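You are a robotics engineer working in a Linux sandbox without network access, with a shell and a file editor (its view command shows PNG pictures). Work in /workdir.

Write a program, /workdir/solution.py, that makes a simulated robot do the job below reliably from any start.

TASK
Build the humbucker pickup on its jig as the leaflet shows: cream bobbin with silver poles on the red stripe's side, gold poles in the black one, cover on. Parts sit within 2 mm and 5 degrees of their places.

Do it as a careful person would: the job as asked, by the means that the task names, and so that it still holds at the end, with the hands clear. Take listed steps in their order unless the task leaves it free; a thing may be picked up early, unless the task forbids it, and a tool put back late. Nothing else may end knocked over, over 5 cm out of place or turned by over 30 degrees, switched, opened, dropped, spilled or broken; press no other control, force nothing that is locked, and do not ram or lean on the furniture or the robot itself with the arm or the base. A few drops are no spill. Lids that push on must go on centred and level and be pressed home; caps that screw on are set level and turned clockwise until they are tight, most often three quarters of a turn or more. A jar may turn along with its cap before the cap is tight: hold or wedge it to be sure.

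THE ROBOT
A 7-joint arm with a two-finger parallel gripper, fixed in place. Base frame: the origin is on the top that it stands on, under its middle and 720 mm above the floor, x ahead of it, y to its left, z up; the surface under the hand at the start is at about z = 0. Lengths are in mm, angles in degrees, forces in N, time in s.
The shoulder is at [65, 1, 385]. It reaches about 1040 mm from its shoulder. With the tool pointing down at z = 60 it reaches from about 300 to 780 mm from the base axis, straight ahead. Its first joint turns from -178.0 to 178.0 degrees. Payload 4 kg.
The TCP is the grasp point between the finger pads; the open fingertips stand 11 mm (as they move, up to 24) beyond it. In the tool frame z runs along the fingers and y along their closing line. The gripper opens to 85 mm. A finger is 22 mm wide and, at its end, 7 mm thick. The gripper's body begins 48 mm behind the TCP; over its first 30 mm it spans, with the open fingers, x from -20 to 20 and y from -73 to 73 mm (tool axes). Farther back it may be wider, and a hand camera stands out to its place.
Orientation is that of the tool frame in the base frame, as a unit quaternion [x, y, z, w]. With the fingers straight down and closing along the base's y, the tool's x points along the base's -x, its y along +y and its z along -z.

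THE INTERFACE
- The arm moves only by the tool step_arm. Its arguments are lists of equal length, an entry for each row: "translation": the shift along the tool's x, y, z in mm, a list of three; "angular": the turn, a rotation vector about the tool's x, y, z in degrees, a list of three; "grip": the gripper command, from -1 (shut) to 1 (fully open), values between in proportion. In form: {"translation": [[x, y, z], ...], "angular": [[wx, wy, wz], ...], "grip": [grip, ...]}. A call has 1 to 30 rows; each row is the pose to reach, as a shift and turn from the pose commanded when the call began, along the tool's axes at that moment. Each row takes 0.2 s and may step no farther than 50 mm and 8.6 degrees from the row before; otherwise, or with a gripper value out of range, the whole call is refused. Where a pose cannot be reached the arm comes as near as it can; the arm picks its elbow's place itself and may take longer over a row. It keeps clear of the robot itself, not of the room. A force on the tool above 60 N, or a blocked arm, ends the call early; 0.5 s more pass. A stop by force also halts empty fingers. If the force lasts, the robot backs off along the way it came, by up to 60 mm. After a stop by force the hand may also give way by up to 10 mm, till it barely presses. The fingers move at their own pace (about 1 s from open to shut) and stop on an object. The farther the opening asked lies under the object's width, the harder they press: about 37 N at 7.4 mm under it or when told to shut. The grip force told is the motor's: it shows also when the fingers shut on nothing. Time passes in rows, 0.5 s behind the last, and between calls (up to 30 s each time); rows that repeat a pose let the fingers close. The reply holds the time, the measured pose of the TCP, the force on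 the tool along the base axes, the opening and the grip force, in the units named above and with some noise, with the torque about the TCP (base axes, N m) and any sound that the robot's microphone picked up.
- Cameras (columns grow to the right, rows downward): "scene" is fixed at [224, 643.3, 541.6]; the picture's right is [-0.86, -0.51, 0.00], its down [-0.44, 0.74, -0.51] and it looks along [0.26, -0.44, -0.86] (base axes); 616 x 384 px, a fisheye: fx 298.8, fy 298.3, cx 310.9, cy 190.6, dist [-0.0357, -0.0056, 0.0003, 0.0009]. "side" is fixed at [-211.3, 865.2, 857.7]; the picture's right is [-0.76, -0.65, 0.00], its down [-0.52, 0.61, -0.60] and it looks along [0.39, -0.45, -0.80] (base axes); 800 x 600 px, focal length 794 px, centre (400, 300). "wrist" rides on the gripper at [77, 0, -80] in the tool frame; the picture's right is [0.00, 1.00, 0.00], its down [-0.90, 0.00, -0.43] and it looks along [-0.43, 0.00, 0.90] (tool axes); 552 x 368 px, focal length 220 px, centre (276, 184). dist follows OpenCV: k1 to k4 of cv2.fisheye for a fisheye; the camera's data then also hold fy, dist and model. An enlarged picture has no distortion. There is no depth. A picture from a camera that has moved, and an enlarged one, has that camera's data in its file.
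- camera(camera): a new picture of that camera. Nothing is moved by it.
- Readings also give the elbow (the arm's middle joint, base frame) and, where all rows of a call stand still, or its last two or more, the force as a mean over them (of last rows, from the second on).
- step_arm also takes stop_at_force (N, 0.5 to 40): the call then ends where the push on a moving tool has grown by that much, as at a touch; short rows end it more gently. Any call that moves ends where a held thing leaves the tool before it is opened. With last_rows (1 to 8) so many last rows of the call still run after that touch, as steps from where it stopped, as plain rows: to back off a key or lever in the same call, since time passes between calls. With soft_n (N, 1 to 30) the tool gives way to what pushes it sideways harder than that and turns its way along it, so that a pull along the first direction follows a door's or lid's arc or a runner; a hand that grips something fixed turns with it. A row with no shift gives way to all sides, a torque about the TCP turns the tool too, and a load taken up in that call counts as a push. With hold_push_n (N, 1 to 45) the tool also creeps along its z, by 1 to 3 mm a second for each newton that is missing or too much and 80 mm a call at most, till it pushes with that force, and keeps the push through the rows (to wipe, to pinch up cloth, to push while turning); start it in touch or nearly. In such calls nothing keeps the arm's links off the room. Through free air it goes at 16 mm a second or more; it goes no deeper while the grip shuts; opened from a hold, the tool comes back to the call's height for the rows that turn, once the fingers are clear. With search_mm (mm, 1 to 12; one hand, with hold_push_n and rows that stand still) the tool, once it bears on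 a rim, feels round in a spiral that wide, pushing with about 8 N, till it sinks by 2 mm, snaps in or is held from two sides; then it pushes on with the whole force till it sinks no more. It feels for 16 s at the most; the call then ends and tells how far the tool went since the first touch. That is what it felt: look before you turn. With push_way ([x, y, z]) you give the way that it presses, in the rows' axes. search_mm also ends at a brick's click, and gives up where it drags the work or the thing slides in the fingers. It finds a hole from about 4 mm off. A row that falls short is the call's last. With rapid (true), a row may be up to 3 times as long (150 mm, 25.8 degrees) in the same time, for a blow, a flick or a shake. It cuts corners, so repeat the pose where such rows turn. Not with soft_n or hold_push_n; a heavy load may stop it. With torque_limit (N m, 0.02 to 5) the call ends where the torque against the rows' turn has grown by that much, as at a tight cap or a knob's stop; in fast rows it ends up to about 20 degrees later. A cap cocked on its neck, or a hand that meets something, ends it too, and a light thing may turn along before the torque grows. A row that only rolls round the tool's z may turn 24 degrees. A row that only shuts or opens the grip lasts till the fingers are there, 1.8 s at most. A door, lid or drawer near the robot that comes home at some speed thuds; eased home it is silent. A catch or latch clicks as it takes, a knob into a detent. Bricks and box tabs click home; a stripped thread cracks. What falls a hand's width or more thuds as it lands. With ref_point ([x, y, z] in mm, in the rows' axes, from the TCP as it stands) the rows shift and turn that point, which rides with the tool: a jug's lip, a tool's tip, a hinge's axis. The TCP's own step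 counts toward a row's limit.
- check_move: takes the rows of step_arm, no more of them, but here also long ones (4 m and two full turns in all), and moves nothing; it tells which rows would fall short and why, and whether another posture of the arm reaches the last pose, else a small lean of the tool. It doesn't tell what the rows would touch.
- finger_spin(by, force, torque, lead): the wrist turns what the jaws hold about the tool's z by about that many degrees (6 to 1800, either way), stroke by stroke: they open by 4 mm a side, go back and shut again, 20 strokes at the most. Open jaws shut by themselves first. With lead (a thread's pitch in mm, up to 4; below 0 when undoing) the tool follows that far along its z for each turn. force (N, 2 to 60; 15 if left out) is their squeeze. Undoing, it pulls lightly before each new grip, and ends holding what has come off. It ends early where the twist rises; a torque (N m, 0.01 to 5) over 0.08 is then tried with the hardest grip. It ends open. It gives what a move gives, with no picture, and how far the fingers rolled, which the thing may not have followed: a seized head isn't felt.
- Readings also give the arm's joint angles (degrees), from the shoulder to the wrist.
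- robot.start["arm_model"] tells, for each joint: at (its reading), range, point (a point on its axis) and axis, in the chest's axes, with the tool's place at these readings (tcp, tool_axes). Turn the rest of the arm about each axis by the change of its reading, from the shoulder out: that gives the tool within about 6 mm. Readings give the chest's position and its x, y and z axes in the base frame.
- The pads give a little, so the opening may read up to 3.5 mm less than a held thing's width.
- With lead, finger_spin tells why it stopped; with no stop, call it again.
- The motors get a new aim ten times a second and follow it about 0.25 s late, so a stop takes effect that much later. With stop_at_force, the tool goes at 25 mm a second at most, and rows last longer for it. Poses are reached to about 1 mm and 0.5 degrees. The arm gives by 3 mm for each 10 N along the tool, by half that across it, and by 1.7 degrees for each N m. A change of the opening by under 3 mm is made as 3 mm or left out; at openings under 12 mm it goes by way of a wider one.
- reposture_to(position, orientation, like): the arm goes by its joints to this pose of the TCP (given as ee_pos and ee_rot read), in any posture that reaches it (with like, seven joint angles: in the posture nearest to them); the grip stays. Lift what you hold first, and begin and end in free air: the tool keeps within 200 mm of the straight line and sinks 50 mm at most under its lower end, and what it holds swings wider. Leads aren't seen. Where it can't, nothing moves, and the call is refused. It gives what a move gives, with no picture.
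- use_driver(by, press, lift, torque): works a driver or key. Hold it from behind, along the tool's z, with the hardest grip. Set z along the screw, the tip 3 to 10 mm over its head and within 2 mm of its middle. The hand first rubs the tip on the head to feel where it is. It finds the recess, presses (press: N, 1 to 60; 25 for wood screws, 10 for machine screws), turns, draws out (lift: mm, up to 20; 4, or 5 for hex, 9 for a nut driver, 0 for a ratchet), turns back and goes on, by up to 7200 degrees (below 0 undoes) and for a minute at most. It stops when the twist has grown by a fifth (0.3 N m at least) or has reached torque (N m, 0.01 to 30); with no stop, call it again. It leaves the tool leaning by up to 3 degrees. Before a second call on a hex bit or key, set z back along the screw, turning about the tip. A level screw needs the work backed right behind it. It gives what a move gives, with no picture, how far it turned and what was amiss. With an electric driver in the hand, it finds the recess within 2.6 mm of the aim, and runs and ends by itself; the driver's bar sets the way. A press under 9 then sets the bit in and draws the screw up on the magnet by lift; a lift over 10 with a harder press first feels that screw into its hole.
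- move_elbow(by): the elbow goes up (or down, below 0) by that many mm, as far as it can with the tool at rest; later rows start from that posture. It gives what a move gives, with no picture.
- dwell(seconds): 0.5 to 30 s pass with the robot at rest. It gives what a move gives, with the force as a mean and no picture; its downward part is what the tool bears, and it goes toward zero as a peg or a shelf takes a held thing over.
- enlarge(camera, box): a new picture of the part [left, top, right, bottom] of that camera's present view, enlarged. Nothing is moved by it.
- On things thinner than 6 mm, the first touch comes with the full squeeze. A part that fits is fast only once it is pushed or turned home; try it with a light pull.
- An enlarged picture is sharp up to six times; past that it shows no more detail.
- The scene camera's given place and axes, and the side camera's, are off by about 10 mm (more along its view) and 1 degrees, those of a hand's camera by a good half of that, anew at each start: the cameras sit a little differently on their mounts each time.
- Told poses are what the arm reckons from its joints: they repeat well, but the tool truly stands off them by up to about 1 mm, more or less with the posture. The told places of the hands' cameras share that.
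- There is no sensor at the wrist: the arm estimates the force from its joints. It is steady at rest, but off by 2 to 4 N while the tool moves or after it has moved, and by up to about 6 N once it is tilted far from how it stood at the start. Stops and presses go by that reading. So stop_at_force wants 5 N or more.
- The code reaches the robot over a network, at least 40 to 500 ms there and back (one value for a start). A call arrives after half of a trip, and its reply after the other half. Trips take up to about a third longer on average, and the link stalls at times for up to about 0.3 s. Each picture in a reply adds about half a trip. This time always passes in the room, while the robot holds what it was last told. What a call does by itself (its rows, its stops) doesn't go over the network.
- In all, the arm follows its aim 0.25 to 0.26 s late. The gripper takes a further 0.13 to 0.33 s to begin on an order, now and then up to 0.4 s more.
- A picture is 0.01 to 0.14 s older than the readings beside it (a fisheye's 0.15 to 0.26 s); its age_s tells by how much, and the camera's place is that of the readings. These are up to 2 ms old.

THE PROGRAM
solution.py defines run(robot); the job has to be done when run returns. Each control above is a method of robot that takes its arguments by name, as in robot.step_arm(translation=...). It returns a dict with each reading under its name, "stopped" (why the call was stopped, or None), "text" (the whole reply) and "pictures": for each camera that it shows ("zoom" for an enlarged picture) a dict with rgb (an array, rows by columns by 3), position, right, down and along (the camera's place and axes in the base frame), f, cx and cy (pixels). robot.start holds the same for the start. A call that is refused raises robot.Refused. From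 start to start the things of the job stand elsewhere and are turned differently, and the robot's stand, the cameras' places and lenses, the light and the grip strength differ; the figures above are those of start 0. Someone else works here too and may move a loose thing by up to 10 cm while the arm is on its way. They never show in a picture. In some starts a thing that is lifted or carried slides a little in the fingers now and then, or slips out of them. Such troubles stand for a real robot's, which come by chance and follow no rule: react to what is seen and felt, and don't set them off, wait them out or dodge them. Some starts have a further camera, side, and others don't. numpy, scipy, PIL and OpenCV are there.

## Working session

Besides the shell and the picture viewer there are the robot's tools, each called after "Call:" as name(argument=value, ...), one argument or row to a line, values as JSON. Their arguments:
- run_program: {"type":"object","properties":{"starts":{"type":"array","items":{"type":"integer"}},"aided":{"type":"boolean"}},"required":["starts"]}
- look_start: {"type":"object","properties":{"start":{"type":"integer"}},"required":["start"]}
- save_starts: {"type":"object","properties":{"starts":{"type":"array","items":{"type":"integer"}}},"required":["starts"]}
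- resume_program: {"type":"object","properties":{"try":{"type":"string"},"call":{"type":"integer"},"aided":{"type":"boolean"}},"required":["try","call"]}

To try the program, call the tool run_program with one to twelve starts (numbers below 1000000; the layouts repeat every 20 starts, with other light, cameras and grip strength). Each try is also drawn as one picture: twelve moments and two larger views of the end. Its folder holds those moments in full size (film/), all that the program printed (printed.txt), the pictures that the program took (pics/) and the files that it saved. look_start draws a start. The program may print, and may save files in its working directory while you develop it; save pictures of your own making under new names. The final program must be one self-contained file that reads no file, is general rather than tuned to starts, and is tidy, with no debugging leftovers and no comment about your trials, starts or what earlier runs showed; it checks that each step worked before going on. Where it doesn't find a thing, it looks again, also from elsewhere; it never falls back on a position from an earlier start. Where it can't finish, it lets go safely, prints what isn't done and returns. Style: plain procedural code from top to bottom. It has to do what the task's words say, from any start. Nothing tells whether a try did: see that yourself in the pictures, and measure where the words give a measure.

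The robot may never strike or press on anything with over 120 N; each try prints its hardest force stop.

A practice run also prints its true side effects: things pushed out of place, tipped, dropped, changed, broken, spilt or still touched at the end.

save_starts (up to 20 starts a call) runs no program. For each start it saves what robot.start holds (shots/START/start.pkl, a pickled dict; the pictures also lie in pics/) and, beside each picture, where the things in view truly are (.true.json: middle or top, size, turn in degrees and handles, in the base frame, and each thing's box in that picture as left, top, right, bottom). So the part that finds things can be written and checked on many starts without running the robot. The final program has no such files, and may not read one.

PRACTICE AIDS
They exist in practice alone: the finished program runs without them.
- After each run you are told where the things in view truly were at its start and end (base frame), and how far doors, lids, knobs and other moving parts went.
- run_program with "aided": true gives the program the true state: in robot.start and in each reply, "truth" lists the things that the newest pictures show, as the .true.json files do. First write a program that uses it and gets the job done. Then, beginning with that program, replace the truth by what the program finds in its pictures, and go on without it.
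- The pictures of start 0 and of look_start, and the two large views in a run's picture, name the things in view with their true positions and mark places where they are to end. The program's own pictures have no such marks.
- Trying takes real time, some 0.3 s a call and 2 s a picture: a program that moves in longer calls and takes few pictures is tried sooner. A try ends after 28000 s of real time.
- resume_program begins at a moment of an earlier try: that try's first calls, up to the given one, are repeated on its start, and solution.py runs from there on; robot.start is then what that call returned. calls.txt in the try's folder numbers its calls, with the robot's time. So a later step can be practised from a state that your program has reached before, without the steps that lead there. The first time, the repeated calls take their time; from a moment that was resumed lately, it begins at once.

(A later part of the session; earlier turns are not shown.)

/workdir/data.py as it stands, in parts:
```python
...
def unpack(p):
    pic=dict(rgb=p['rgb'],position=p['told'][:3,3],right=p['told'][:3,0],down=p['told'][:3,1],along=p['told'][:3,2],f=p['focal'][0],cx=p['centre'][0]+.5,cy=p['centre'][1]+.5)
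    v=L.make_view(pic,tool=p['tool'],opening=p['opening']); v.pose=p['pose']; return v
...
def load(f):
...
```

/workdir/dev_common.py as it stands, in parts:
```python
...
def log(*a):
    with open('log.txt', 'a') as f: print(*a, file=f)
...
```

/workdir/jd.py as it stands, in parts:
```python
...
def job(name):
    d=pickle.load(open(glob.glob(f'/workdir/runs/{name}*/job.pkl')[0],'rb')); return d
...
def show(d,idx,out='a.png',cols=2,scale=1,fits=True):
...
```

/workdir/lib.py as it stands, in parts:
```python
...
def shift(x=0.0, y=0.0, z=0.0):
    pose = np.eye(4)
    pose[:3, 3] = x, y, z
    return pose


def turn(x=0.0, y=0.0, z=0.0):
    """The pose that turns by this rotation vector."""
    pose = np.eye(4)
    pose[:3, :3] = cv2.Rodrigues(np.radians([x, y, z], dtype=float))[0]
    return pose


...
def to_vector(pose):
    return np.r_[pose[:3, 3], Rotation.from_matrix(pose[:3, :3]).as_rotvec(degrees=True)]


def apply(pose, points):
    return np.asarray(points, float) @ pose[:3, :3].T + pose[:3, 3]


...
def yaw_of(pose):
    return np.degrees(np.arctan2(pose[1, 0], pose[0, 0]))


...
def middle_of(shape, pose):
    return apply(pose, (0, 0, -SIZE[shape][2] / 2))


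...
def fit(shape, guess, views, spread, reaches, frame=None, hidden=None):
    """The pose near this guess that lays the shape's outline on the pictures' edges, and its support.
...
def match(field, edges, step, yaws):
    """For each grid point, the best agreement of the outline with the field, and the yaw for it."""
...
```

```bash
cd /workdir && grep -n -A14 'lowered False  play 4.0 off \[-0.37' runs/017_start3/log.txt | cut -c1-220; echo; grep -n -B22 -A22 '! insert: no free way' runs/017_start35/log.txt | cut -c1-330
```

```text
804:    lowered False  play 4.0 off [-0.37 -0.13 13.58]
805-   send n4 t533.0 [141.6 430.9  95.4] yaw 89.8 tilt 0.2 err [ 0.2  0.1 -0.1] F[1.0, 0.7, -1.6] w9.3 q[82, 44, 4, 108, -5, 27, 15]  
806-  > measure_in_hand t533.0
807-   snap #76 ['measure_in_hand'] f1198
808-     fit pole #[76] q0.62 moved [ 0.05 -0.03  0.08  0.07 -0.04  0.  ]
809-     fit pole #[76] q0.20 moved [ 0.04 -0.04  0.06  0.06  0.23  0.01]
810-     fit pole #[76] q0.17 moved [-0.18  0.05  0.    0.   -0.23 -0.  ]
811-     fit pole #[76] q0.61 moved [-2.36 -0.29  0.72 -0.06 -0.69  0.  ]
812-     fit pole #[76] q0.03 moved [ 1.49 -0.2  -0.26 -0.07 -0.26  0.02]
813-     fit pole #[76] q-0.10 moved [ 0.13 -0.12  0.05 -0.01 -0.26 -0.01]
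814-     fit pole #[76] q0.10 moved [-0.05 -0.23  0.03 -0.03  0.19 -0.  ]
815-     fit pole #[76] q0.07 moved [-1.44 -0.06  0.58  0.1  -0.13 -0.01]
816-     fit pole #[76] q0.06 moved [ 1.37 -0.09 -0.02  0.08  0.15  0.02]
817-     fit pole #[76] q0.07 moved [ 1.68  0.09 -0.58  0.02 -0.58 -0.01]
818-     fit pole #[76] q0.58 moved [ 1.07 -0.4   0.05 -0.17 -0.48  0.04]

199-  > seen_at_seat t194.4 black bobbin
200-     fit bobbin #[33, 34] q0.04 moved [-0.01  0.27 -0.66  0.15  0.22  0.14]
201-     fit bobbin #[33, 34] q0.08 moved [ 0.15 -0.35  0.11 -0.15  0.6  -0.08]
202-     fit bobbin #[33, 34] q0.05 moved [-0.09  0.16 -0.57  0.15 -0.46  0.04]
203-     fit bobbin #[33, 34] q0.03 moved [-0.22  0.89 -0.25  0.24 -0.47  0.01]
204-     fit bobbin #[33, 34] q0.00 moved [ 0.24  0.2  -1.42  0.09  0.51  0.14]
205-     fit bobbin #[33, 34] q-0.04 moved [ 0.3  -0.07  0.27  0.12  0.46 -0.  ]
206-    at seat None
207-> try_step t194.4 black bobbin
208- > pick t194.4 black bobbin black bobbin
209-   send n4 t197.7 [  78.3 -336.6  124.9] yaw -134.9 tilt 0.0 err [ 0.  -0.1 -0.8] F[-0.8, 0.6, 0.4] w31.3 q[-69, 36, 25, 128, -38, 24, -10]  
210-   send n10 t201.4 [ -75.1 -331.5   76.2] yaw -151.8 tilt 0.0 err [0.  0.8 0.1] F[-0.7, 1.1, -0.5] w31.6 q[-98, 44, 20, 124, -46, 19, 5]  
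211-    plan {'cost': 0.7, 'regrasp': False, 'opening': 31.0} goal [ -75.1 -331.5   42.2] yaw -151.8 tilt 0.0
212-  > confirm t201.4 black bobbin
213-   snap #35 ['confirm'] f586
214-     fit bobbin #[35] q0.93 moved [-0.45  0.28  0.    0.    0.    0.07]
215-    confirmed black bobbin q0.92 [ -74.6 -331.5   23.2] yaw -151.7 tilt 0.0 | off truth [1.4 0.5 0.1] yaw -152.0 tilt 0
216-   send n2 t203.0 [ -74.6 -331.5   76.2] yaw -151.7 tilt 0.0 err [ 0.7  0.2 -0.2] F[-0.4, 0.9, -0.6] w31.6 q[-98, 44, 20, 124, -46, 19, 5]  
217-   send n13 t206.4 [ -74.6 -331.5   42.2] yaw -151.7 tilt 0.0 err [ 0.4  0.5 -0.9] F[-0.3, 1.1, 1.3] w31.6 q[-103, 49, 12, 124, -50, 12, 9] {'stop_at_force': 7} 
218-   send n4 t208.4 [ -74.5 -331.4   42.1] yaw -151.7 tilt 0.0 err [ 0.3  0.3 -0.5] F[0.0, 1.3, 1.4] w21.1 q[-103, 49, 12, 124, -50, 12, 9]  
219-   send n5 t210.2 [ -74.5 -331.4   72. ] yaw -151.8 tilt 0.0 err [ 0.1 -0.   0. ] F[0.7, 1.2, -1.2] w21.1 q[-99, 45, 19, 124, -47, 18, 6]  
220- > insert t210.2 black bobbin
221: ! insert: no free way was found
222-! try_step: no free way was found
223-> clear_up t210.2 black bobbin
224-   snap #36 ['clear_up'] f575
225- > fit_jig t210.2
226-     fit assembly #[36] q0.33 moved [ 0.08  0.21  0.    0.    0.   -0.08]
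227-     fit assembly #[36] q0.10 moved [-0.59  0.2   0.    0.    0.   -0.07]
228-     fit assembly #[36] q0.47 moved [-0.    0.26  0.    0.    0.   -0.25]
229-     fit jig #[36] q0.52 moved [-0.85  0.49  0.87  0.03 -0.23  0.18]
230-    jig False [  99.3 -423.8    0. ] yaw 135.1 tilt 0.0  | off truth [ 0.3  0.2 -0. ] yaw 135.0 tilt 0
231- > look_at_jig t210.2
232-   send n14 t214.8 [  77.8 -336.9  125. ] yaw -134.9 tilt 0.0 err [-0.1  0.4 -0.2] F[0.3, 2.0, 0.4] w20.8 q[-69, 36, 25, 128, -38, 24, -10]  
233-    plan {'cost': 0.0} goal [  77.8 -336.9  125. ] yaw -134.9 tilt 0.0
234-   snap #37 ['look_at_jig'] f452
235-   send n12 t218.9 [ 186.3 -444.9  125. ] yaw -134.9 tilt 0.0 err [ 0.2  0.6 -0.2] F[-0.2, 1.3, -0.5] w20.8 q[-54, 46, 31, 104, -35, 40, -30]  
236-    plan {'cost': 0.0} goal [ 186.3 -444.9  125. ] yaw -134.9 tilt 0.0
237-   snap #38 ['look_at_jig'] f452
238-  > fit_jig t218.9
239-     fit assembly #[37, 38] q0.86 moved [ 0.22 -0.18  0.    0.    0.    0.08]
240-     fit jig #[37, 38] q0.88 moved [-0.03  0.07  0.42 -0.09  0.33 -0.14]
241-     fit bobbin #[37, 38] q0.96 moved [-0.03  0.03  0.    0.    0.    0.11]
242-    jig True [  99.3 -423.5    0. ] yaw 135.2 tilt 0.0  | off truth [ 0.3  0.5 -0. ] yaw 135.0 tilt 0
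243- > set_down t218.9
```

```bash
cd /workdir && grep -n -B14 -A30 'lowered False' runs/017_start18/log.txt | cut -c1-230 | head -120
```

```text
297-     fit pole #[41] q0.01 moved [ 0.39 -0.21 -0.02 -0.02 -0.09 -0.03]
298-     fit pole #[41] q0.14 moved [ 0.04 -0.35 -0.12  0.01  0.04 -0.03]
299-    in hand True [-0.54  0.28 16.33 -0.02  0.15 -0.  ] silver pole q0.71 [221.  498.4  79.4] yaw 89.7 tilt 0.1 | off truth [ 1.  -0.5 -0.2] yaw 109.0 tilt 0
300-   snap #42 ['insert'] f504
301-  > fit_jig t241.8
302-     fit assembly #[42] q0.73 moved [-0.09 -0.17  0.    0.    0.   -0.16]
303-     fit jig #[42] q0.81 moved [ 0.1  -0.05 -0.49 -0.04 -0.32  0.05]
304-     fit bobbin #[42] q0.93 moved [-0.45  0.53 -0.48  0.    0.    0.2 ]
305-     fit bobbin #[42] q0.90 moved [-0.13 -0.35 -0.23  0.    0.    0.02]
306-    jig True [231.4 470.2   0. ] yaw -90.3 tilt 0.0  | off truth [ 1.4  0.2 -0. ] yaw -90.0 tilt 0
307-  > lower_in t241.8
308-   send n2 t244.1 [220.5 500.1  95.4] yaw 89.9 tilt 0.2 err [-0.7  0.3  0.5] F[-0.7, 0.4, -1.2] w9.2 q[56, 55, -28, 89, 34, 45, -8]  
309-   send n4 t245.7 [220.5 500.1  85.4] yaw 89.9 tilt 0.2 err [-0.4 -0.1 -0.3] F[-0.9, -0.8, 0.4] w9.2 q[56, 56, -28, 89, 34, 43, -8]  
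310-   send n13 t248.4 [220.5 500.1  71.4] yaw 89.9 tilt 0.2 err [-0.2  0.5  9.8] F[0.2, -0.1, 1.3] w9.2 q[56, 57, -27, 89, 34, 43, -8] {'stop_at_force': 8} stopped in row 10: the force on the tool changed by as much as was asked;
311:    lowered False  play 4.0 off [-0.54 -0.22 13.85]
312-   send n4 t249.9 [220.3 500.6  95.4] yaw 90.2 tilt 0.2 err [ 0.2 -0.5  0.3] F[-0.4, 0.2, 0.0] w9.2 q[56, 55, -28, 89, 34, 44, -8]  
313-  > measure_in_hand t249.9
314-   snap #43 ['measure_in_hand'] f1314
315-     fit pole #[43] q0.69 moved [-0.09 -0.03 -0.1  -0.04 -0.04  0.  ]
316-    in hand True [-0.62  0.31 16.43 -0.06  0.19 -0.  ] silver pole q0.71 [221.1 499.7  78.9] yaw 90.2 tilt 0.2 | off truth [ 1.1 -0.2 -0.7] yaw 110.0 tilt 0
317-   snap #44 ['insert'] f503
318-  > fit_jig t249.9
319-     fit assembly #[44] q0.81 moved [-0.28  0.    0.    0.    0.    0.05]
320-     fit jig #[44] q0.78 moved [ 0.06  0.04 -0.13 -0.03 -0.46 -0.02]
321-     fit bobbin #[44] q0.94 moved [-0.15  0.62 -0.38  0.    0.    0.09]
322-     fit bobbin #[44] q0.91 moved [ 0.05 -0.22 -0.13  0.    0.    0.06]
323-    jig True [231.4 470.4   0. ] yaw -90.3 tilt 0.0  | off truth [ 1.4  0.4 -0. ] yaw -90.0 tilt 0
324-  > lower_in t249.9
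325-   send n2 t252.1 [220.6 500.1  95.5] yaw 89.8 tilt 0.2 err [-0.2 -0.1 -0.2] F[0.0, 0.5, 0.1] w9.2 q[56, 55, -28, 89, 33, 44, -8]  
326-   send n3 t253.5 [220.6 500.1  85.5] yaw 89.8 tilt 0.2 err [-0.  -0.3 -0.1] F[0.1, -2.1, 0.2] w9.2 q[56, 56, -27, 89, 34, 43, -9]  
327-   send n13 t256.1 [220.6 500.1  71.5] yaw 89.8 tilt 0.2 err [0.4 0.5 9.8] F[0.8, -1.4, 1.7] w9.2 q[56, 57, -27, 89, 34, 43, -9] {'stop_at_force': 8} stopped in row 9: the force on the tool changed by as much as was asked; the
328-   send n3 t261.4 [221.  500.6  81.3] yaw 89.7 tilt 0.2 err [ -0.1  -3.5 -11.4] F[0.8, 1.5, 1.3] w9.2 q[57, 57, -26, 90, 34, 41, -9] {'hold_push_n': 8, 'search_mm': 4, 'push_way': [0.002828826017197022, -8.00233668231138e-06, 
329-   send n2 t262.6 [220.9 497.1  70.9] yaw 89.7 tilt 0.1 err [ 0.1  0.  -0.1] F[0.7, 1.2, -0.5] w9.2 q[57, 57, -26, 90, 34, 41, -9]  
330-    lowered True feel play 4.0 off [2.95 0.37 3.25]
331-  > let_go t262.6
332-   send n4 t264.6 [221.  497.1  70.8] yaw 89.7 tilt 0.1 err [0.1 0.  0.1] F[0.7, 0.6, -0.2] w14.8 q[57, 57, -26, 90, 34, 41, -9]  
333-   send n7 t266.8 [221.  497.1 115.9] yaw 89.7 tilt 0.1 err [0.  0.1 0.2] F[0.3, 2.1, -2.3] w14.8 q[55, 53, -29, 90, 32, 46, -7]  
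334-   snap #45 ['try_step'] f534
335- > fit_jig t266.8
336-     fit assembly #[45] q0.71 moved [0.95 0.39 0.   0.   0.   0.27]
337-     fit jig #[45] q0.88 moved [ 0.22 -0.08 -0.75  0.09  0.08 -0.14]
338-     fit bobbin #[45] q0.87 moved [-0.04  0.89 -0.06  0.    0.   -0.09]
339-     fit bobbin #[45] q0.91 moved [ 0.01 -0.14 -0.11  0.    0.   -0.18]
340-    jig True [231.8 469.5   0. ] yaw -90.0 tilt 0.0  | off truth [ 1.8 -0.5 -0. ] yaw -90.0 tilt 0
341-   snap #46 ['try_step'] f1323
--
384-     fit pole #[48] q0.15 moved [ 2.26 -0.05  0.06  0.27 -0.48  0.02]
385-     fit pole #[48] q0.04 moved [-1.36  0.01  0.37 -0.03  0.39  0.  ]
386-    in hand True [-0.16  0.3  16.87 -0.07 -0.03  0.  ] silver pole q0.71 [222.2 478.7  78.7] yaw 89.7 tilt 0.3 | off truth [ 1.2 -1.3 -0.9] yaw -15.0 tilt 1
387-   snap #49 ['insert'] f462
388-  > fit_jig t290.5
389-     fit assembly #[49] q0.74 moved [ 0.17 -0.32  0.    0.    0.   -0.18]
390-     fit jig #[49] q0.95 moved [ 0.7   0.05 -0.68  0.33  0.14 -0.02]
391-     fit bobbin #[49] q0.88 moved [-0.03  1.05 -0.11  0.    0.    0.16]
392-     fit bobbin #[49] q0.90 moved [-0.02 -0.07 -0.11  0.    0.    0.01]
393-    jig True [231.4 469.3   0. ] yaw -90.2 tilt 0.0  | off truth [ 1.4 -0.7 -0. ] yaw -90.0 tilt 0
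394-  > lower_in t290.5
395-   send n2 t292.9 [221.1 479.1  96.3] yaw 90.0 tilt 0.1 err [ 0.4 -0.1 -0.5] F[-0.8, 0.3, -0.5] w9.2 q[54, 53, -28, 94, 34, 41, -9]  
396-   send n3 t294.2 [221.1 479.1  86.3] yaw 90.0 tilt 0.1 err [-0.3 -0.3  0.2] F[-0.1, -0.2, 1.6] w9.2 q[55, 54, -27, 94, 35, 40, -10]  
397-   send n14 t296.9 [221.1 479.1  71.3] yaw 90.0 tilt 0.1 err [-0.4  0.6 10.3] F[0.3, 0.0, 1.8] w9.2 q[55, 55, -27, 94, 35, 40, -10] {'stop_at_force': 8} stopped in row 9: the force on the tool changed by as much as was asked; 
398:    lowered False  play 3.0 off [-0.6  -0.34 13.34]
399-   send n4 t298.5 [220.7 479.7  96.3] yaw 89.8 tilt 0.2 err [-0.2 -0.6 -0.1] F[0.2, 1.0, -0.5] w9.2 q[55, 53, -28, 94, 34, 41, -9]  
400-  > measure_in_hand t298.5
401-   snap #50 ['measure_in_hand'] f1321
402-     fit pole #[50] q0.64 moved [-0.08 -0.02 -0.09 -0.07 -0.08 -0.  ]
403-     fit pole #[50] q0.24 moved [-0.02  0.    0.01 -0.04  0.02 -0.  ]
404-     fit pole #[50] q0.39 moved [-0.22  0.03 -0.01 -0.03 -0.56  0.  ]
405-     fit pole #[50] q0.62 moved [-2.36  0.14  0.74 -0.   -0.45 -0.  ]
406-     fit pole #[50] q0.07 moved [ 0.6   0.1  -0.07 -0.05  0.15 -0.01]
407-     fit pole #[50] q-0.15 moved [-0.09 -0.15  0.01 -0.02 -0.04 -0.01]
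408-     fit pole #[50] q0.04 moved [-0.01  0.1   0.05 -0.06 -0.03 -0.  ]
409-     fit pole #[50] q0.18 moved [-1.55  0.06  0.59  0.03  0.03 -0.  ]
410-     fit pole #[50] q0.12 moved [ 1.5   0.03 -0.01 -0.01  0.03 -0.  ]
411-     fit pole #[50] q0.02 moved [ 0.49 -0.12 -0.19  0.11 -0.05  0.  ]
412-     fit pole #[50] q0.58 moved [ 1.07  0.19  0.05  0.1   0.05 -0.02]
413-     fit pole #[50] q-0.00 moved [-1.35 -0.12 -0.11 -0.06  0.5  -0.02]
414-     fit pole #[50] q-0.18 moved [-0.11 -0.06  0.02 -0.02  0.08 -0.  ]
415-     fit pole #[50] q0.10 moved [ 1.02 -0.24 -0.2  -0.23 -0.1  -0.02]
416-     fit pole #[50] q0.36 moved [ 0.51  0.14 -0.09  0.18 -0.73  0.  ]
417-     fit pole #[50] q0.43 moved [ 0.63  0.01 -0.24 -0.18  0.16  0.01]
418-     fit pole #[50] q-0.09 moved [ 1.13 -0.1  -0.   -0.06 -0.09 -0.02]
419-     fit pole #[50] q0.05 moved [-0.62 -0.08  0.15 -0.14  0.36  0.01]
420-    in hand True [-0.24  0.32 16.96 -0.14  0.05  0.  ] silver pole q0.71 [221.4 479.   78.8] yaw 89.7 tilt 0.4 | off truth [ 1.5 -1.  -0.7] yaw -15.0 tilt 0
421-   snap #51 ['insert'] f461
422-  > fit_jig t298.5
423-     fit assembly #[51] q0.74 moved [-0.12  0.2   0.    0.    0.   -0.  ]
424-     fit jig #[51] q0.95 moved [ 0.51  0.05 -0.62  0.35  0.12 -0.05]
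425-     fit bobbin #[51] q0.85 moved [-0.09  1.08 -0.14  0.    0.    0.25]
426-     fit bobbin #[51] q0.89 moved [-0.13 -0.06 -0.15  0.    0.   -0.02]
427-    jig True [231.6 469.4   0. ] yaw -90.2 tilt 0.0  | off truth [ 1.6 -0.6 -0. ] yaw -90.0 tilt 0
428-  > lower_in t298.5
--
701-    in hand True [-1.41  0.3  16.76  0.08  0.28 -0.  ] gold pole q0.79 [242.  493.7  78.8] yaw 90.3 tilt 0.1 | off truth [ 1.  -0.3 -0.8] yaw 1.0 tilt 0
702-   snap #68 ['insert'] f507
703-  > fit_jig t427.6
704-     fit assembly #[68] q0.63 moved [-0.33 -0.29  0.    0.    0.   -0.08]
705-     fit assembly #[68] q0.59 moved [ 0.54 -0.3   0.    0.    0.   -0.14]
706-     fit assembly #[68] q0.35 moved [ 0.28 -0.3   0.    0.    0.   -0.1 ]
707-     fit jig #[68] q0.92 moved [ 0.77 -0.03 -0.09 -0.07  0.27 -0.04]
708-     fit bobbin #[68] q0.00 moved [ 0.09  0.14 -0.03  0.    0.    0.25]
709-     fit bobbin #[68] q0.88 moved [-0.17 -0.51 -0.77  0.    0.    0.07]
710-    jig True [231.2 465.5   0. ] yaw -89.5 tilt 0.0  | off truth [ 1.2  0.5 -0. ] yaw -89.0 tilt 0
711-  > lower_in t427.6
712-   send n2 t430.1 [241.2 496.   95.5] yaw 90.6 tilt 0.3 err [-0.2 -0.   0.1] F[0.8, 0.4, -0.9] w9.5 q[70, 51, -1, 89, 1, 40, 20]  
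713-   send n4 t431.7 [241.2 496.   85.5] yaw 90.6 tilt 0.3 err [-0.1 -0.1  0. ] F[0.6, 0.1, 0.1] w9.5 q[70, 52, 1, 89, -1, 39, 21]  
714-   send n13 t434.3 [241.2 496.   71.5] yaw 90.6 tilt 0.3 err [0.2 0.3 9.3] F[-0.7, 0.3, 1.2] w9.5 q[70, 53, 1, 89, -1, 38, 21] {'stop_at_force': 8} stopped in row 9: the force on the tool changed by as much as was asked; the c
715:    lowered False  play 4.0 off [-0.32  0.16 13.31]
716-   send n4 t435.9 [241.4 496.3  95.5] yaw 90.4 tilt 0.2 err [-0.2  0.2  0.3] F[1.1, 0.1, -1.2] w9.5 q[70, 51, 1, 89, 0, 40, 21]  
717-  > measure_in_hand t435.9
718-   snap #69 ['measure_in_hand'] f1319
719-     fit pole #[69] q0.66 moved [-0.15 -0.06 -0.14  0.1  -0.12  0.  ]
720-     fit pole #[69] q0.29 moved [ 0.13 -0.22 -0.04  0.13  0.    0.02]
721-     fit pole #[69] q0.44 moved [-0.35 -0.22  0.03 -0.04 -0.63  0.01]
722-     fit pole #[69] q0.66 moved [-2.4   0.08  0.75  0.09 -0.84 -0.  ]
723-     fit pole #[69] q0.13 moved [ 1.31 -0.03 -0.27 -0.   -0.37  0.01]
724-     fit pole #[69] q-0.05 moved [ 0.25 -0.   -0.02  0.16 -0.16  0.  ]
725-     fit pole #[69] q0.17 moved [-0.03  0.11  0.02  0.08  0.03  0.  ]
726-     fit pole #[69] q0.17 moved [-1.81 -0.    0.64 -0.16  0.38  0.01]
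727-     fit pole #[69] q0.24 moved [ 1.52 -0.08 -0.04 -0.01 -0.06  0.01]
728-     fit pole #[69] q0.22 moved [ 1.42 -0.06 -0.54 -0.   -0.57  0.01]
```

```bash
cd /workdir && cat > t16.py <<'E'
import re,glob,sys,numpy as np
np.set_printoptions(precision=2,suppress=True,linewidth=200)
rows=[]
def vec(s): return np.array(s.split(),float)
for f in sorted(g for p in sys.argv[1:] for g in glob.glob(f'/workdir/runs/{p}*/log.txt')):
    name=None
    for l in open(f):
        m=re.match(r' > insert t\S+ (.*)',l)
        if m: name=m[1].strip(); k=0; ih=None
        m=re.match(r'\s+plan .*\'play\'.*yaw (\S+) tilt (\S+)',l)
        if m: yaw,tilt=float(m[1]),float(m[2])
        m=re.match(r'\s+in hand True \[(.*?)\].*off truth \[(.*?)\]',l)
        if m: ih=vec(m[1]); ot=vec(m[2])
        m=re.match(r'\s+jig True \[.*\] yaw (\S+).*off truth \[(.*?)\]',l)
        if m: jy=float(m[1]); jt=vec(m[2])
        m=re.match(r'\s+lowered (\w+) (feel)? ?play (\S+) off \[(.*)\]',l)
        if m:
            off=vec(m[4]); ok=m[1]=='True'; rel=(yaw-jy+180)%360-180
            c,s=np.cos(np.radians(yaw)),np.sin(np.radians(yaw)); R=np.array([[c,s],[-s,c]])
            c,s=np.cos(np.radians(rel)),np.sin(np.radians(rel)); Q=np.array([[c,s],[-s,c]])
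            if k==0 and ih is not None: rows.append((f.split('/')[-2],name.split()[-1],ok,rel,tilt,np.r_[R@(ot-jt)[:2],ot[2],Q@off[:2],off[2]-float(m[3]),ih]))
            k+=1
for n in ('pole','bobbin','baseplate','cover'):
  for side in (0,180,90):
    for ok in (True,False):
        a=np.array([r[5] for r in rows if r[1]==n and r[2]==ok and abs(abs(r[3])-side)<20])
        if len(a): print(n,side,ok,len(a),'\n   mean',a.mean(0),'\n   sd  ',a.std(0))
for run in sorted({r[0] for r in rows}):
    a=[r for r in rows if r[0]==run and r[1]=='pole']
    if a: print(run,'miss',sum(not r[2] for r in a),'rel',sorted({round(abs(r[3])/90)*90 for r in a}),np.mean([r[5] for r in a],0)[[0,1,2,3,4,6,7,8,9,10]])
E
python3 t16.py 013 017
```

```text
pole 0 True 15 
   mean [-0.6   0.18 -0.17  0.01  0.01 -0.11 -0.69 -0.05 16.28 -0.04  2.56  0.  ] 
   sd   [0.53 0.29 0.41 0.25 0.14 0.34 0.84 0.07 0.44 0.14 4.69 0.  ]
pole 0 False 1 
   mean [-0.   -0.42 -0.7   0.44 -0.25  8.92 -1.64 -0.1  16.51  0.09  8.    0.  ] 
   sd   [0. 0. 0. 0. 0. 0. 0. 0. 0. 0. 0. 0.]
pole 180 True 137 
   mean [-0.59 -0.12 -0.22 -0.04 -0.03 -0.03 -0.14  0.06 16.28  0.02 -0.26  0.  ] 
   sd   [0.61 0.45 0.45 0.28 0.31 0.34 0.79 0.2  0.53 0.14 2.68 0.  ]
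pole 180 False 31 
   mean [-0.88 -0.04 -0.58  0.33 -0.11  9.15 -0.61  0.07 16.26  0.02 -0.2  -0.  ] 
   sd   [0.54 0.3  0.42 0.3  0.29 0.65 1.03 0.18 0.36 0.17 1.35 0.  ]
bobbin 0 True 3 
   mean [ 0.48  0.12 -0.23  0.39  0.17  1.78 -0.28 -0.09 17.05 -0.01  0.42  0.06] 
   sd   [0.14 0.35 0.17 0.15 0.27 1.17 0.24 0.07 1.86 0.04 0.18 0.01]
bobbin 0 False 1 
   mean [-0.5   0.6  -0.3   0.24  0.18  4.17 -0.89  0.   19.63  0.06  0.35 -0.02] 
   sd   [0. 0. 0. 0. 0. 0. 0. 0. 0. 0. 0. 0.]
bobbin 180 True 38 
   mean [-0.24 -0.09 -0.32  0.26 -0.14  1.35  0.32  0.08 17.59  0.01  0.39  0.01] 
   sd   [0.49 0.41 0.56 0.35 0.3  1.3  4.57 0.19 1.65 0.04 1.41 0.15]
bobbin 180 False 4 
   mean [-0.58  0.33  0.2   0.12 -0.37  6.11 -0.3  -0.08 18.54 -0.01  0.46 -0.09] 
   sd   [1.15 0.34 0.67 0.1  0.18 4.69 0.66 0.28 0.85 0.1  0.34 0.11]
baseplate 0 True 2 
   mean [ 0.67 -0.02 -6.    0.47  0.17  2.29 -0.47  0.03 16.36 -0.08 -0.11  0.28] 
   sd   [0.53 0.12 0.   0.05 0.05 0.06 0.17 0.08 0.02 0.03 0.09 0.  ]
baseplate 180 True 20 
   mean [-0.25 -0.28 -5.25  0.13 -0.24  2.62 -0.44  0.07 15.9   0.01  2.16  0.11] 
   sd   [0.4  0.38 0.36 0.4  0.22 0.31 0.77 0.22 0.45 0.12 3.41 0.09]
baseplate 180 False 1 
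   mean [-1.48 -0.64 -4.8  -0.15  0.16 11.8  -0.02  0.27 15.67 -0.06  8.2  -0.18] 
   sd   [0. 0. 0. 0. 0. 0. 0. 0. 0. 0. 0. 0.]
cover 0 True 2 
   mean [ 0.54 -0.16 -0.6   0.17  0.22  3.   -0.06 -0.01 12.14 -0.08 -0.12 -0.08] 
   sd   [0.24 0.24 0.1  0.09 0.04 0.03 0.52 0.08 0.18 0.   0.05 0.01]
cover 180 True 21 
   mean [ 0.12 -0.14 -0.06  0.25 -0.14  3.12  0.99  0.06 12.07 -0.14  0.16  0.09] 
   sd   [0.35 0.32 0.34 0.34 0.3  0.28 3.42 0.2  0.59 0.2  0.21 0.14]
013_start1 miss 1 rel [0] [-0.17  0.12 -0.27  0.01 -0.02 -0.88 -0.12 16.45 -0.02  2.97]
013_start10 miss 1 rel [180] [-0.5   0.07 -0.37 -0.04  0.08 -0.28  0.06 16.2  -0.02 -0.06]
013_start12 miss 0 rel [180] [-0.53  0.48 -0.15  0.02  0.09 -0.19 -0.07 16.25 -0.02  0.19]
013_start15 miss 1 rel [180] [-0.87 -0.09  0.33  0.02  0.07 -0.49  0.28 16.06  0.01  0.44]
013_start18 miss 3 rel [180] [-0.4  -0.1  -0.45  0.27 -0.06  0.14  0.12 17.43  0.02 -5.24]
013_start19 miss 0 rel [180] [-0.48 -0.44 -0.13  0.08  0.05 -0.    0.2  16.05 -0.    0.2 ]
013_start2 miss 3 rel [180] [-0.89 -0.17 -1.21  0.23 -0.18 -0.21  0.09 15.92  0.03  0.07]
013_start4 miss 0 rel [180] [ 0.58  0.45 -0.24  0.09 -0.02  0.23 -0.01 16.4   0.06 -0.15]
013_start5 miss 1 rel [180] [-0.34 -0.29 -0.06  0.15 -0.2  -0.05 -0.23 16.32  0.08 -0.98]
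013_start6 miss 0 rel [180] [-0.65 -0.09  0.11 -0.15 -0.17 -0.2  -0.04 16.3  -0.01 -1.2 ]
013_start8 miss 1 rel [180] [-0.88 -0.84 -0.38 -0.11 -0.06 -0.5  -0.22 15.96 -0.01  0.8 ]
017_start11 miss 4 rel [180] [-0.91 -0.08 -0.44 -0.05 -0.02 -0.37  0.23 16.29  0.13 -0.99]
017_start14 miss 1 rel [180] [-1.19 -0.43 -0.13 -0.06 -0.11 -0.2   0.23 16.07  0.    1.08]
017_start16 miss 3 rel [180] [-0.69 -0.1  -0.47  0.13 -0.07 -0.16 -0.28 16.41  0.01 -0.05]
017_start17 miss 0 rel [0] [-0.96  0.16 -0.12  0.05  0.   -0.63  0.02 16.14 -0.05  2.83]
017_start18 miss 3 rel [180] [-0.7   0.04 -0.39  0.13  0.04 -0.57  0.32 16.57 -0.06  0.03]
017_start25 miss 4 rel [180] [-0.44 -0.13 -0.43  0.05 -0.14 -0.55  0.01 16.33  0.02 -0.83]
017_start27 miss 3 rel [180] [-0.18 -0.09 -0.21  0.17  0.14 -0.31  0.02 16.21  0.03 -0.23]
017_start29 miss 0 rel [180] [-1.09 -0.14 -0.53  0.06 -0.13  0.22  0.42 15.95 -0.08  0.33]
017_start3 miss 3 rel [180] [-1.12 -0.04 -0.32  0.11  0.02 -0.36  0.19 16.21  0.09  0.24]
017_start32 miss 0 rel [180] [-0.58  0.26 -0.33 -0.11 -0.05 -0.19 -0.07 16.45  0.07  0.09]
017_start35 miss 0 rel [180] [-0.61  0.08 -0.22 -0.21 -0.15 -0.29 -0.21 16.4   0.05 -0.16]
017_start39 miss 0 rel [180] [-0.96 -0.53 -0.14 -0.12 -0.05 -0.27  0.22 16.35  0.04 -0.23]
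```

```bash
cd /workdir && cat jd.py && python3 - <<'E'
import pickle
j=pickle.load(open('runs/017_start18/job.pkl','rb'))
for t in j['shots'][42]['truth']: print({k:v for k,v in t.items() if k!='box'})
print([ (e['ctx'],e['shape'] if isinstance(e['shape'],str) else 'asm',e['views']) for e in j['events']][60:100])
E
```

```text
import pickle,glob,sys,numpy as np,cv2
import lib as L
from data import unpack,overlay,sheet
from types import SimpleNamespace
def job(name):
    d=pickle.load(open(glob.glob(f'/workdir/runs/{name}*/job.pkl')[0],'rb')); return d
def V(d,i): return unpack(d['shots'][i])
def show(d,idx,out='a.png',cols=2,scale=1,fits=True):
    ims=[]
    for i in idx:
        v=V(d,i); ev=[e for e in d['events'] if i in e['views']] if fits else []
        best={}
        for e in ev:
            k=(e['ctx'],str(e['shape'])[:8],tuple((e['guess'][:2,3]/8).round()) if e['ctx']!='measure_in_hand' else 0)
            if k not in best or e['q']>best[k]['q']: best[k]=e
        im=overlay(v,[(e['shape'],e['pose']) for e in best.values()],scale)
        cv2.putText(im,f"#{i} {d['shots'][i]['ctx'][-1]} "+' '.join(f"{e['q']:.2f}" for e in best.values()),(4,14),0,.45,(255,255,0),1)
        ims.append(im)
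    sheet(ims,cols,out)
if __name__=='__main__':
    show(job(sys.argv[1]),[int(a) for a in sys.argv[3:]],cols=int(sys.argv[2]))
{'name': 'brass baseplate', 'centre': [230.0, 470.0, 36.0], 'size': [113.0, 46.0, 13.0], 'yaw': -90.0, 'tilt': 0, 'foot_top_z': [29.0, 42.0]}
{'name': 'wound cream bobbin', 'centre': [219.0, 471.0, 39.0], 'size': [86.0, 21.0, 14.0], 'yaw': -90.0, 'tilt': 0, 'foot_top_z': [32.0, 46.0]}
{'name': 'wound black bobbin', 'centre': [241.0, 471.0, 39.0], 'size': [86.0, 21.0, 14.0], 'yaw': 90.0, 'tilt': 0, 'foot_top_z': [32.0, 46.0]}
{'name': 'silver pole piece', 'centre': [167.0, 699.0, 23.0], 'size': [10.0, 10.0, 19.0], 'yaw': -90.0, 'tilt': 0, 'foot_top_z': [13.0, 32.0]}
{'name': 'silver pole piece', 'centre': [244.0, 620.0, 19.0], 'size': [10.0, 10.0, 19.0], 'yaw': -90.0, 'tilt': 0, 'foot_top_z': [9.0, 28.0]}
{'name': 'silver pole piece', 'centre': [152.0, 430.0, 19.0], 'size': [10.0, 10.0, 19.0], 'yaw': 60.0, 'tilt': 0, 'foot_top_z': [9.0, 28.0]}
{'name': 'silver pole piece', 'centre': [220.0, 499.0, 70.0], 'size': [10.0, 10.0, 19.0], 'yaw': 109.0, 'tilt': 0, 'foot_top_z': [61.0, 80.0]}
{'name': 'gold pole piece', 'centre': [209.0, 699.0, 23.0], 'size': [10.0, 10.0, 19.0], 'yaw': -90.0, 'tilt': 0, 'foot_top_z': [13.0, 32.0]}
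{'name': 'gold pole piece', 'centre': [259.0, 591.0, 19.0], 'size': [10.0, 10.0, 19.0], 'yaw': -128.0, 'tilt': 0, 'foot_top_z': [9.0, 28.0]}
{'name': 'gold pole piece', 'centre': [68.0, 386.0, 10.0], 'size': [10.0, 10.0, 19.0], 'yaw': -177.0, 'tilt': 0, 'foot_top_z': [0.0, 19.0]}
{'name': 'gold pole piece', 'centre': [129.0, 479.0, 5.0], 'size': [10.0, 10.0, 19.0], 'yaw': -89.0, 'tilt': 90, 'foot_top_z': [-2.0, 11.0]}
{'name': 'black pickup cover', 'centre': [330.0, 585.0, 17.0], 'size': [91.0, 48.0, 16.0], 'yaw': 2.0, 'tilt': 0, 'foot_top_z': [9.0, 25.0]}
{'name': 'pickup jig', 'centre': [230.0, 470.0, 24.0], 'size': [150.0, 90.0, 29.0], 'yaw': -90.0, 'tilt': 0, 'foot_top_z': [9.0, 38.0]}
{'name': 'pickup parts board', 'centre': [240.0, 470.0, 9.0], 'size': [520.0, 200.0, 18.0], 'yaw': -90.0, 'tilt': 0, 'foot_top_z': [0.0, 18.0]}
{'name': 'pickup leaflet', 'centre': [490.0, 455.0, 133.0], 'size': [420.0, 193.0, 265.0], 'yaw': -90.0, 'tilt': 0, 'foot_top_z': [0.0, 265.0]}
[('measure_in_hand', 'pole', [41]), ('measure_in_hand', 'pole', [41]), ('measure_in_hand', 'pole', [41]), ('measure_in_hand', 'pole', [41]), ('measure_in_hand', 'pole', [41]), ('measure_in_hand', 'pole', [41]), ('measure_in_hand', 'pole', [41]), ('measure_in_hand', 'pole', [41]), ('measure_in_hand', 'pole', [41]), ('measure_in_hand', 'pole', [41]), ('measure_in_hand', 'pole', [41]), ('measure_in_hand', 'pole', [41]), ('measure_in_hand', 'pole', [41]), ('measure_in_hand', 'pole', [41]), ('fit_jig', 'asm', [42]), ('fit_jig', 'jig', [42]), ('fit_jig', 'bobbin', [42]), ('fit_jig', 'bobbin', [42]), ('measure_in_hand', 'pole', [43]), ('fit_jig', 'asm', [44]), ('fit_jig', 'jig', [44]), ('fit_jig', 'bobbin', [44]), ('fit_jig', 'bobbin', [44]), ('fit_jig', 'asm', [45]), ('fit_jig', 'jig', [45]), ('fit_jig', 'bobbin',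 [45]), ('fit_jig', 'bobbin', [45]), ('seen_at_seat', 'pole', [46]), ('confirm', 'pole', [47]), ('confirm', 'pole', [47]), ('confirm', 'pole', [47]), ('confirm', 'pole', [47]), ('confirm', 'pole', [47]), ('confirm', 'pole', [47]), ('measure_in_hand', 'pole', [48]), ('measure_in_hand', 'pole', [48]), ('measure_in_hand', 'pole', [48]), ('measure_in_hand', 'pole', [48]), ('measure_in_hand', 'pole', [48]), ('measure_in_hand', 'pole', [48])]
```

```bash
cd /workdir && cat > t17.py <<'E'
import pickle,glob,sys,numpy as np
import lib as L
from lib import *
from data import unpack
np.set_printoptions(precision=2,suppress=True,linewidth=200)
items=[]
for f in sorted(g for p in sys.argv[1:] for g in glob.glob(f'/workdir/runs/{p}*/job.pkl')):
    d=pickle.load(open(f,'rb'))
    for i,s in enumerate(d['shots'][:-1]):
        if s['ctx'][-2:]==['insert','measure_in_hand'] and d['shots'][i+1]['ctx'][-1]=='insert':
            ev=[e for e in d['events'] if e['views']==[i]]
            if ev[0]['shape']!='pole': continue
            best=ev[0]
            for e in ev[1:]:
                if e['q']>best['q']+(0.12 if best is ev[0] else 0): best=e
            bob=[e for e in d['events'] if e['views']==[i+1] and e['shape']=='bobbin']
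            if not bob: continue
            first=d['shots'][i-1]['ctx'][-1]=='confirm'
            items.append(dict(run=f.split('/')[-2],i=i,s=s,s2=d['shots'][i+1],guess=ev[0]['guess'],pose=best['pose'],q=best['q'],bob=bob,first=first))
pickle.dump(items,open('ins.pkl','wb')); print(len(items))
E
python3 t17.py 013 017
cat > t18.py <<'E'
import pickle,glob,sys,numpy as np
import lib as L
from lib import *
from data import unpack
np.set_printoptions(precision=2,suppress=True,linewidth=200)
items=[it for it in pickle.load(open('ins.pkl','rb')) if it['first']]
def near(truth,word,p):
    c=[np.array(t['centre']) for t in truth if word in t['name']]
    return min(c,key=lambda c:norm(c-p))
rows=[]
for it in items:
    v,v2=unpack(it['s']),unpack(it['s2']); tr=it['s']['truth']
    yaw=yaw_of(v.tool); R=turn(z=-yaw)[:3,:3]
    pm=middle_of('pole',it['pose']); pt=near(tr,'pole',pm)
    b=min(it['bob'],key=lambda e:abs(apply(inv(e['guess']),pm)[1]))
    if b['q']<0.5 or norm(to_vector(inv(it['guess'])@it['pose'])[:3])>2.5: continue
    bt=near(tr,'bobbin',middle_of('bobbin',b['pose']))
    pads=v.tool@shift(z=20.2)
    fixed=fit('pole',it['guess'],[v],(2,0.6,0,1,2,0.7),(2.5,1.5,1,0.7,0.5,0.4),pads)[0]
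    bf=fit('bobbin',b['guess'],[v2],(1,1,0,0,0,1),(1.5,1,0.7,0.5,0.4))[0]
    rows.append((it['run'],np.r_[R@(middle_of('pole',it['guess'])-pt),R@(pm-pt),R@(middle_of('pole',fixed)-pt),R@(middle_of('bobbin',b['guess'])-bt),R@(middle_of('bobbin',b['pose'])-bt),R@(middle_of('bobbin',bf)-bt)].reshape(6,3)))
A=np.array([r[1] for r in rows]); print(len(A))
names=['pole guess','pole free','pole zfix','bob seat','bob free','bob zfix']
for k,n in enumerate(names): print(n,A[:,k].mean(0),A[:,k].std(0))
for a in range(3):
    for b in range(3,6): D=A[:,a]-A[:,b]; print(names[a],'-',names[b],D.mean(0),D.std(0))
E
python3 t18.py
```

```text
215
185
pole guess [-0.17 -0.07 -0.27] [0.76 0.57 0.49]
pole free [-0.42 -0.12 -0.28] [0.62 0.68 0.45]
pole zfix [-0.42 -0.12 -0.27] [0.64 0.69 0.49]
bob seat [-0.21 -0.03  0.5 ] [0.66 0.84 0.  ]
bob free [-0.04 -0.12  0.35] [0.61 0.73 0.21]
bob zfix [ 0.04 -0.12  0.5 ] [0.67 0.73 0.  ]
pole guess - bob seat [ 0.04 -0.04 -0.77] [0.67 0.67 0.49]
pole guess - bob free [-0.13  0.05 -0.62] [0.6  0.5  0.52]
pole guess - bob zfix [-0.21  0.05 -0.77] [0.66 0.5  0.49]
pole free - bob seat [-0.22 -0.09 -0.78] [0.61 0.62 0.45]
pole free - bob free [-0.38  0.   -0.63] [0.55 0.45 0.49]
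pole free - bob zfix [-0.47 -0.   -0.78] [0.61 0.45 0.45]
pole zfix - bob seat [-0.21 -0.09 -0.77] [0.63 0.62 0.49]
pole zfix - bob free [-0.38  0.   -0.62] [0.57 0.45 0.53]
pole zfix - bob zfix [-0.46 -0.   -0.77] [0.64 0.45 0.49]
```

```bash
cd /workdir && sed -n '790,835p' runs/017_start3/log.txt | grep -v 'fit pole' | cut -c1-200; grep -h 'fit jig' runs/017*/log.txt | sed 's/.* q//' | cut -c1-4 | sort -n | awk '{a[int($1*20)]++} END{for(k in a) print k/20,a[k]}' | sort -n
```

```text
    in hand True [-0.36  0.23 16.27  0.03  0.32 -0.  ] gold pole q0.68 [141.9 430.5  79.5] yaw 89.8 tilt 0.2 | off truth [ 0.9 -0.4 -0.1] yaw -111.0 tilt 0
   snap #75 ['insert'] f433
  > fit_jig t524.5
     fit assembly #[75] q0.66 moved [-0.04 -0.03  0.    0.    0.    0.07]
     fit assembly #[75] q0.43 moved [ 0.9  -0.    0.    0.    0.    0.03]
     fit assembly #[75] q0.40 moved [ 0.04 -0.05  0.    0.    0.    0.18]
     fit jig #[75] q0.62 moved [ 0.04  0.    0.11  0.22 -0.18  0.19]
     fit bobbin #[75] q0.61 moved [-0.23  0.13 -0.01  0.    0.    0.11]
     fit bobbin #[75] q0.80 moved [ 0.36  0.13 -0.35  0.    0.   -0.22]
    jig True [130.6 420.9   0. ] yaw -90.3 tilt 0.0  | off truth [ 0.6  0.9 -0. ] yaw -90.0 tilt 0
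  > lower_in t524.5
   send n2 t527.2 [141.7 430.6  95.4] yaw 89.5 tilt 0.3 err [-0.1  0.1  0.6] F[1.0, 0.5, 1.9] w9.3 q[82, 44, 4, 108, -6, 28, 16]  
   send n4 t528.8 [141.7 430.6  85.4] yaw 89.5 tilt 0.3 err [-0.2  0.4 -0. ] F[1.3, 0.8, 1.5] w9.3 q[82, 46, 4, 108, -6, 26, 16]  
   send n13 t531.4 [141.7 430.6  71.4] yaw 89.5 tilt 0.3 err [-0.1  0.3  9.6] F[1.8, -0.4, 1.5] w9.3 q[81, 46, 3, 108, -6, 26, 16] {'stop_at_force': 8} stopped in row 8: the force on the tool changed 
    lowered False  play 4.0 off [-0.37 -0.13 13.58]
   send n4 t533.0 [141.6 430.9  95.4] yaw 89.8 tilt 0.2 err [ 0.2  0.1 -0.1] F[1.0, 0.7, -1.6] w9.3 q[82, 44, 4, 108, -5, 27, 15]  
  > measure_in_hand t533.0
   snap #76 ['measure_in_hand'] f1198
    in hand True [-0.31  0.27 16.19  0.1   0.37 -0.  ] gold pole q0.68 [141.9 430.7  78.8] yaw 89.8 tilt 0.2 | off truth [ 0.9 -0.3 -0.8] yaw -110.0 tilt 0
   snap #77 ['insert'] f433
  > fit_jig t533.0
     fit assembly #[77] q0.59 moved [-0.25 -0.27  0.    0.    0.    0.01]
     fit assembly #[77] q0.58 moved [ 1.66 -0.28  0.    0.    0.   -0.02]
     fit assembly #[77] q0.43 moved [-0.14 -0.33  0.    0.    0.    0.16]
     fit jig #[77] q0.49 moved [-0.14 -0.09 -0.09  0.13  0.13  0.16]
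    jig False [130.6 420.9   0. ] yaw -90.3 tilt 0.0  | off truth [ 0.6  0.9 -0. ] yaw -90.0 tilt 0
 ! insert: the jig is not where it was
! try_step: the jig is not where it was
0.45 2
0.5 1
0.6 4
0.65 3
0.7 8
0.75 10
0.8 14
0.85 25
0.9 115
0.95 209
```

```bash
cd /workdir && python3 jd.py 017_start3/ 2 74 75 76 77 2>&1 | tail -1; python3 - <<'E'
from jd import *
d=pickle.load(open('/workdir/runs/017_start3/job.pkl','rb')); show(d,[74,75,76,77],cols=2)
E
```

```text
IndexError: list index out of range
```

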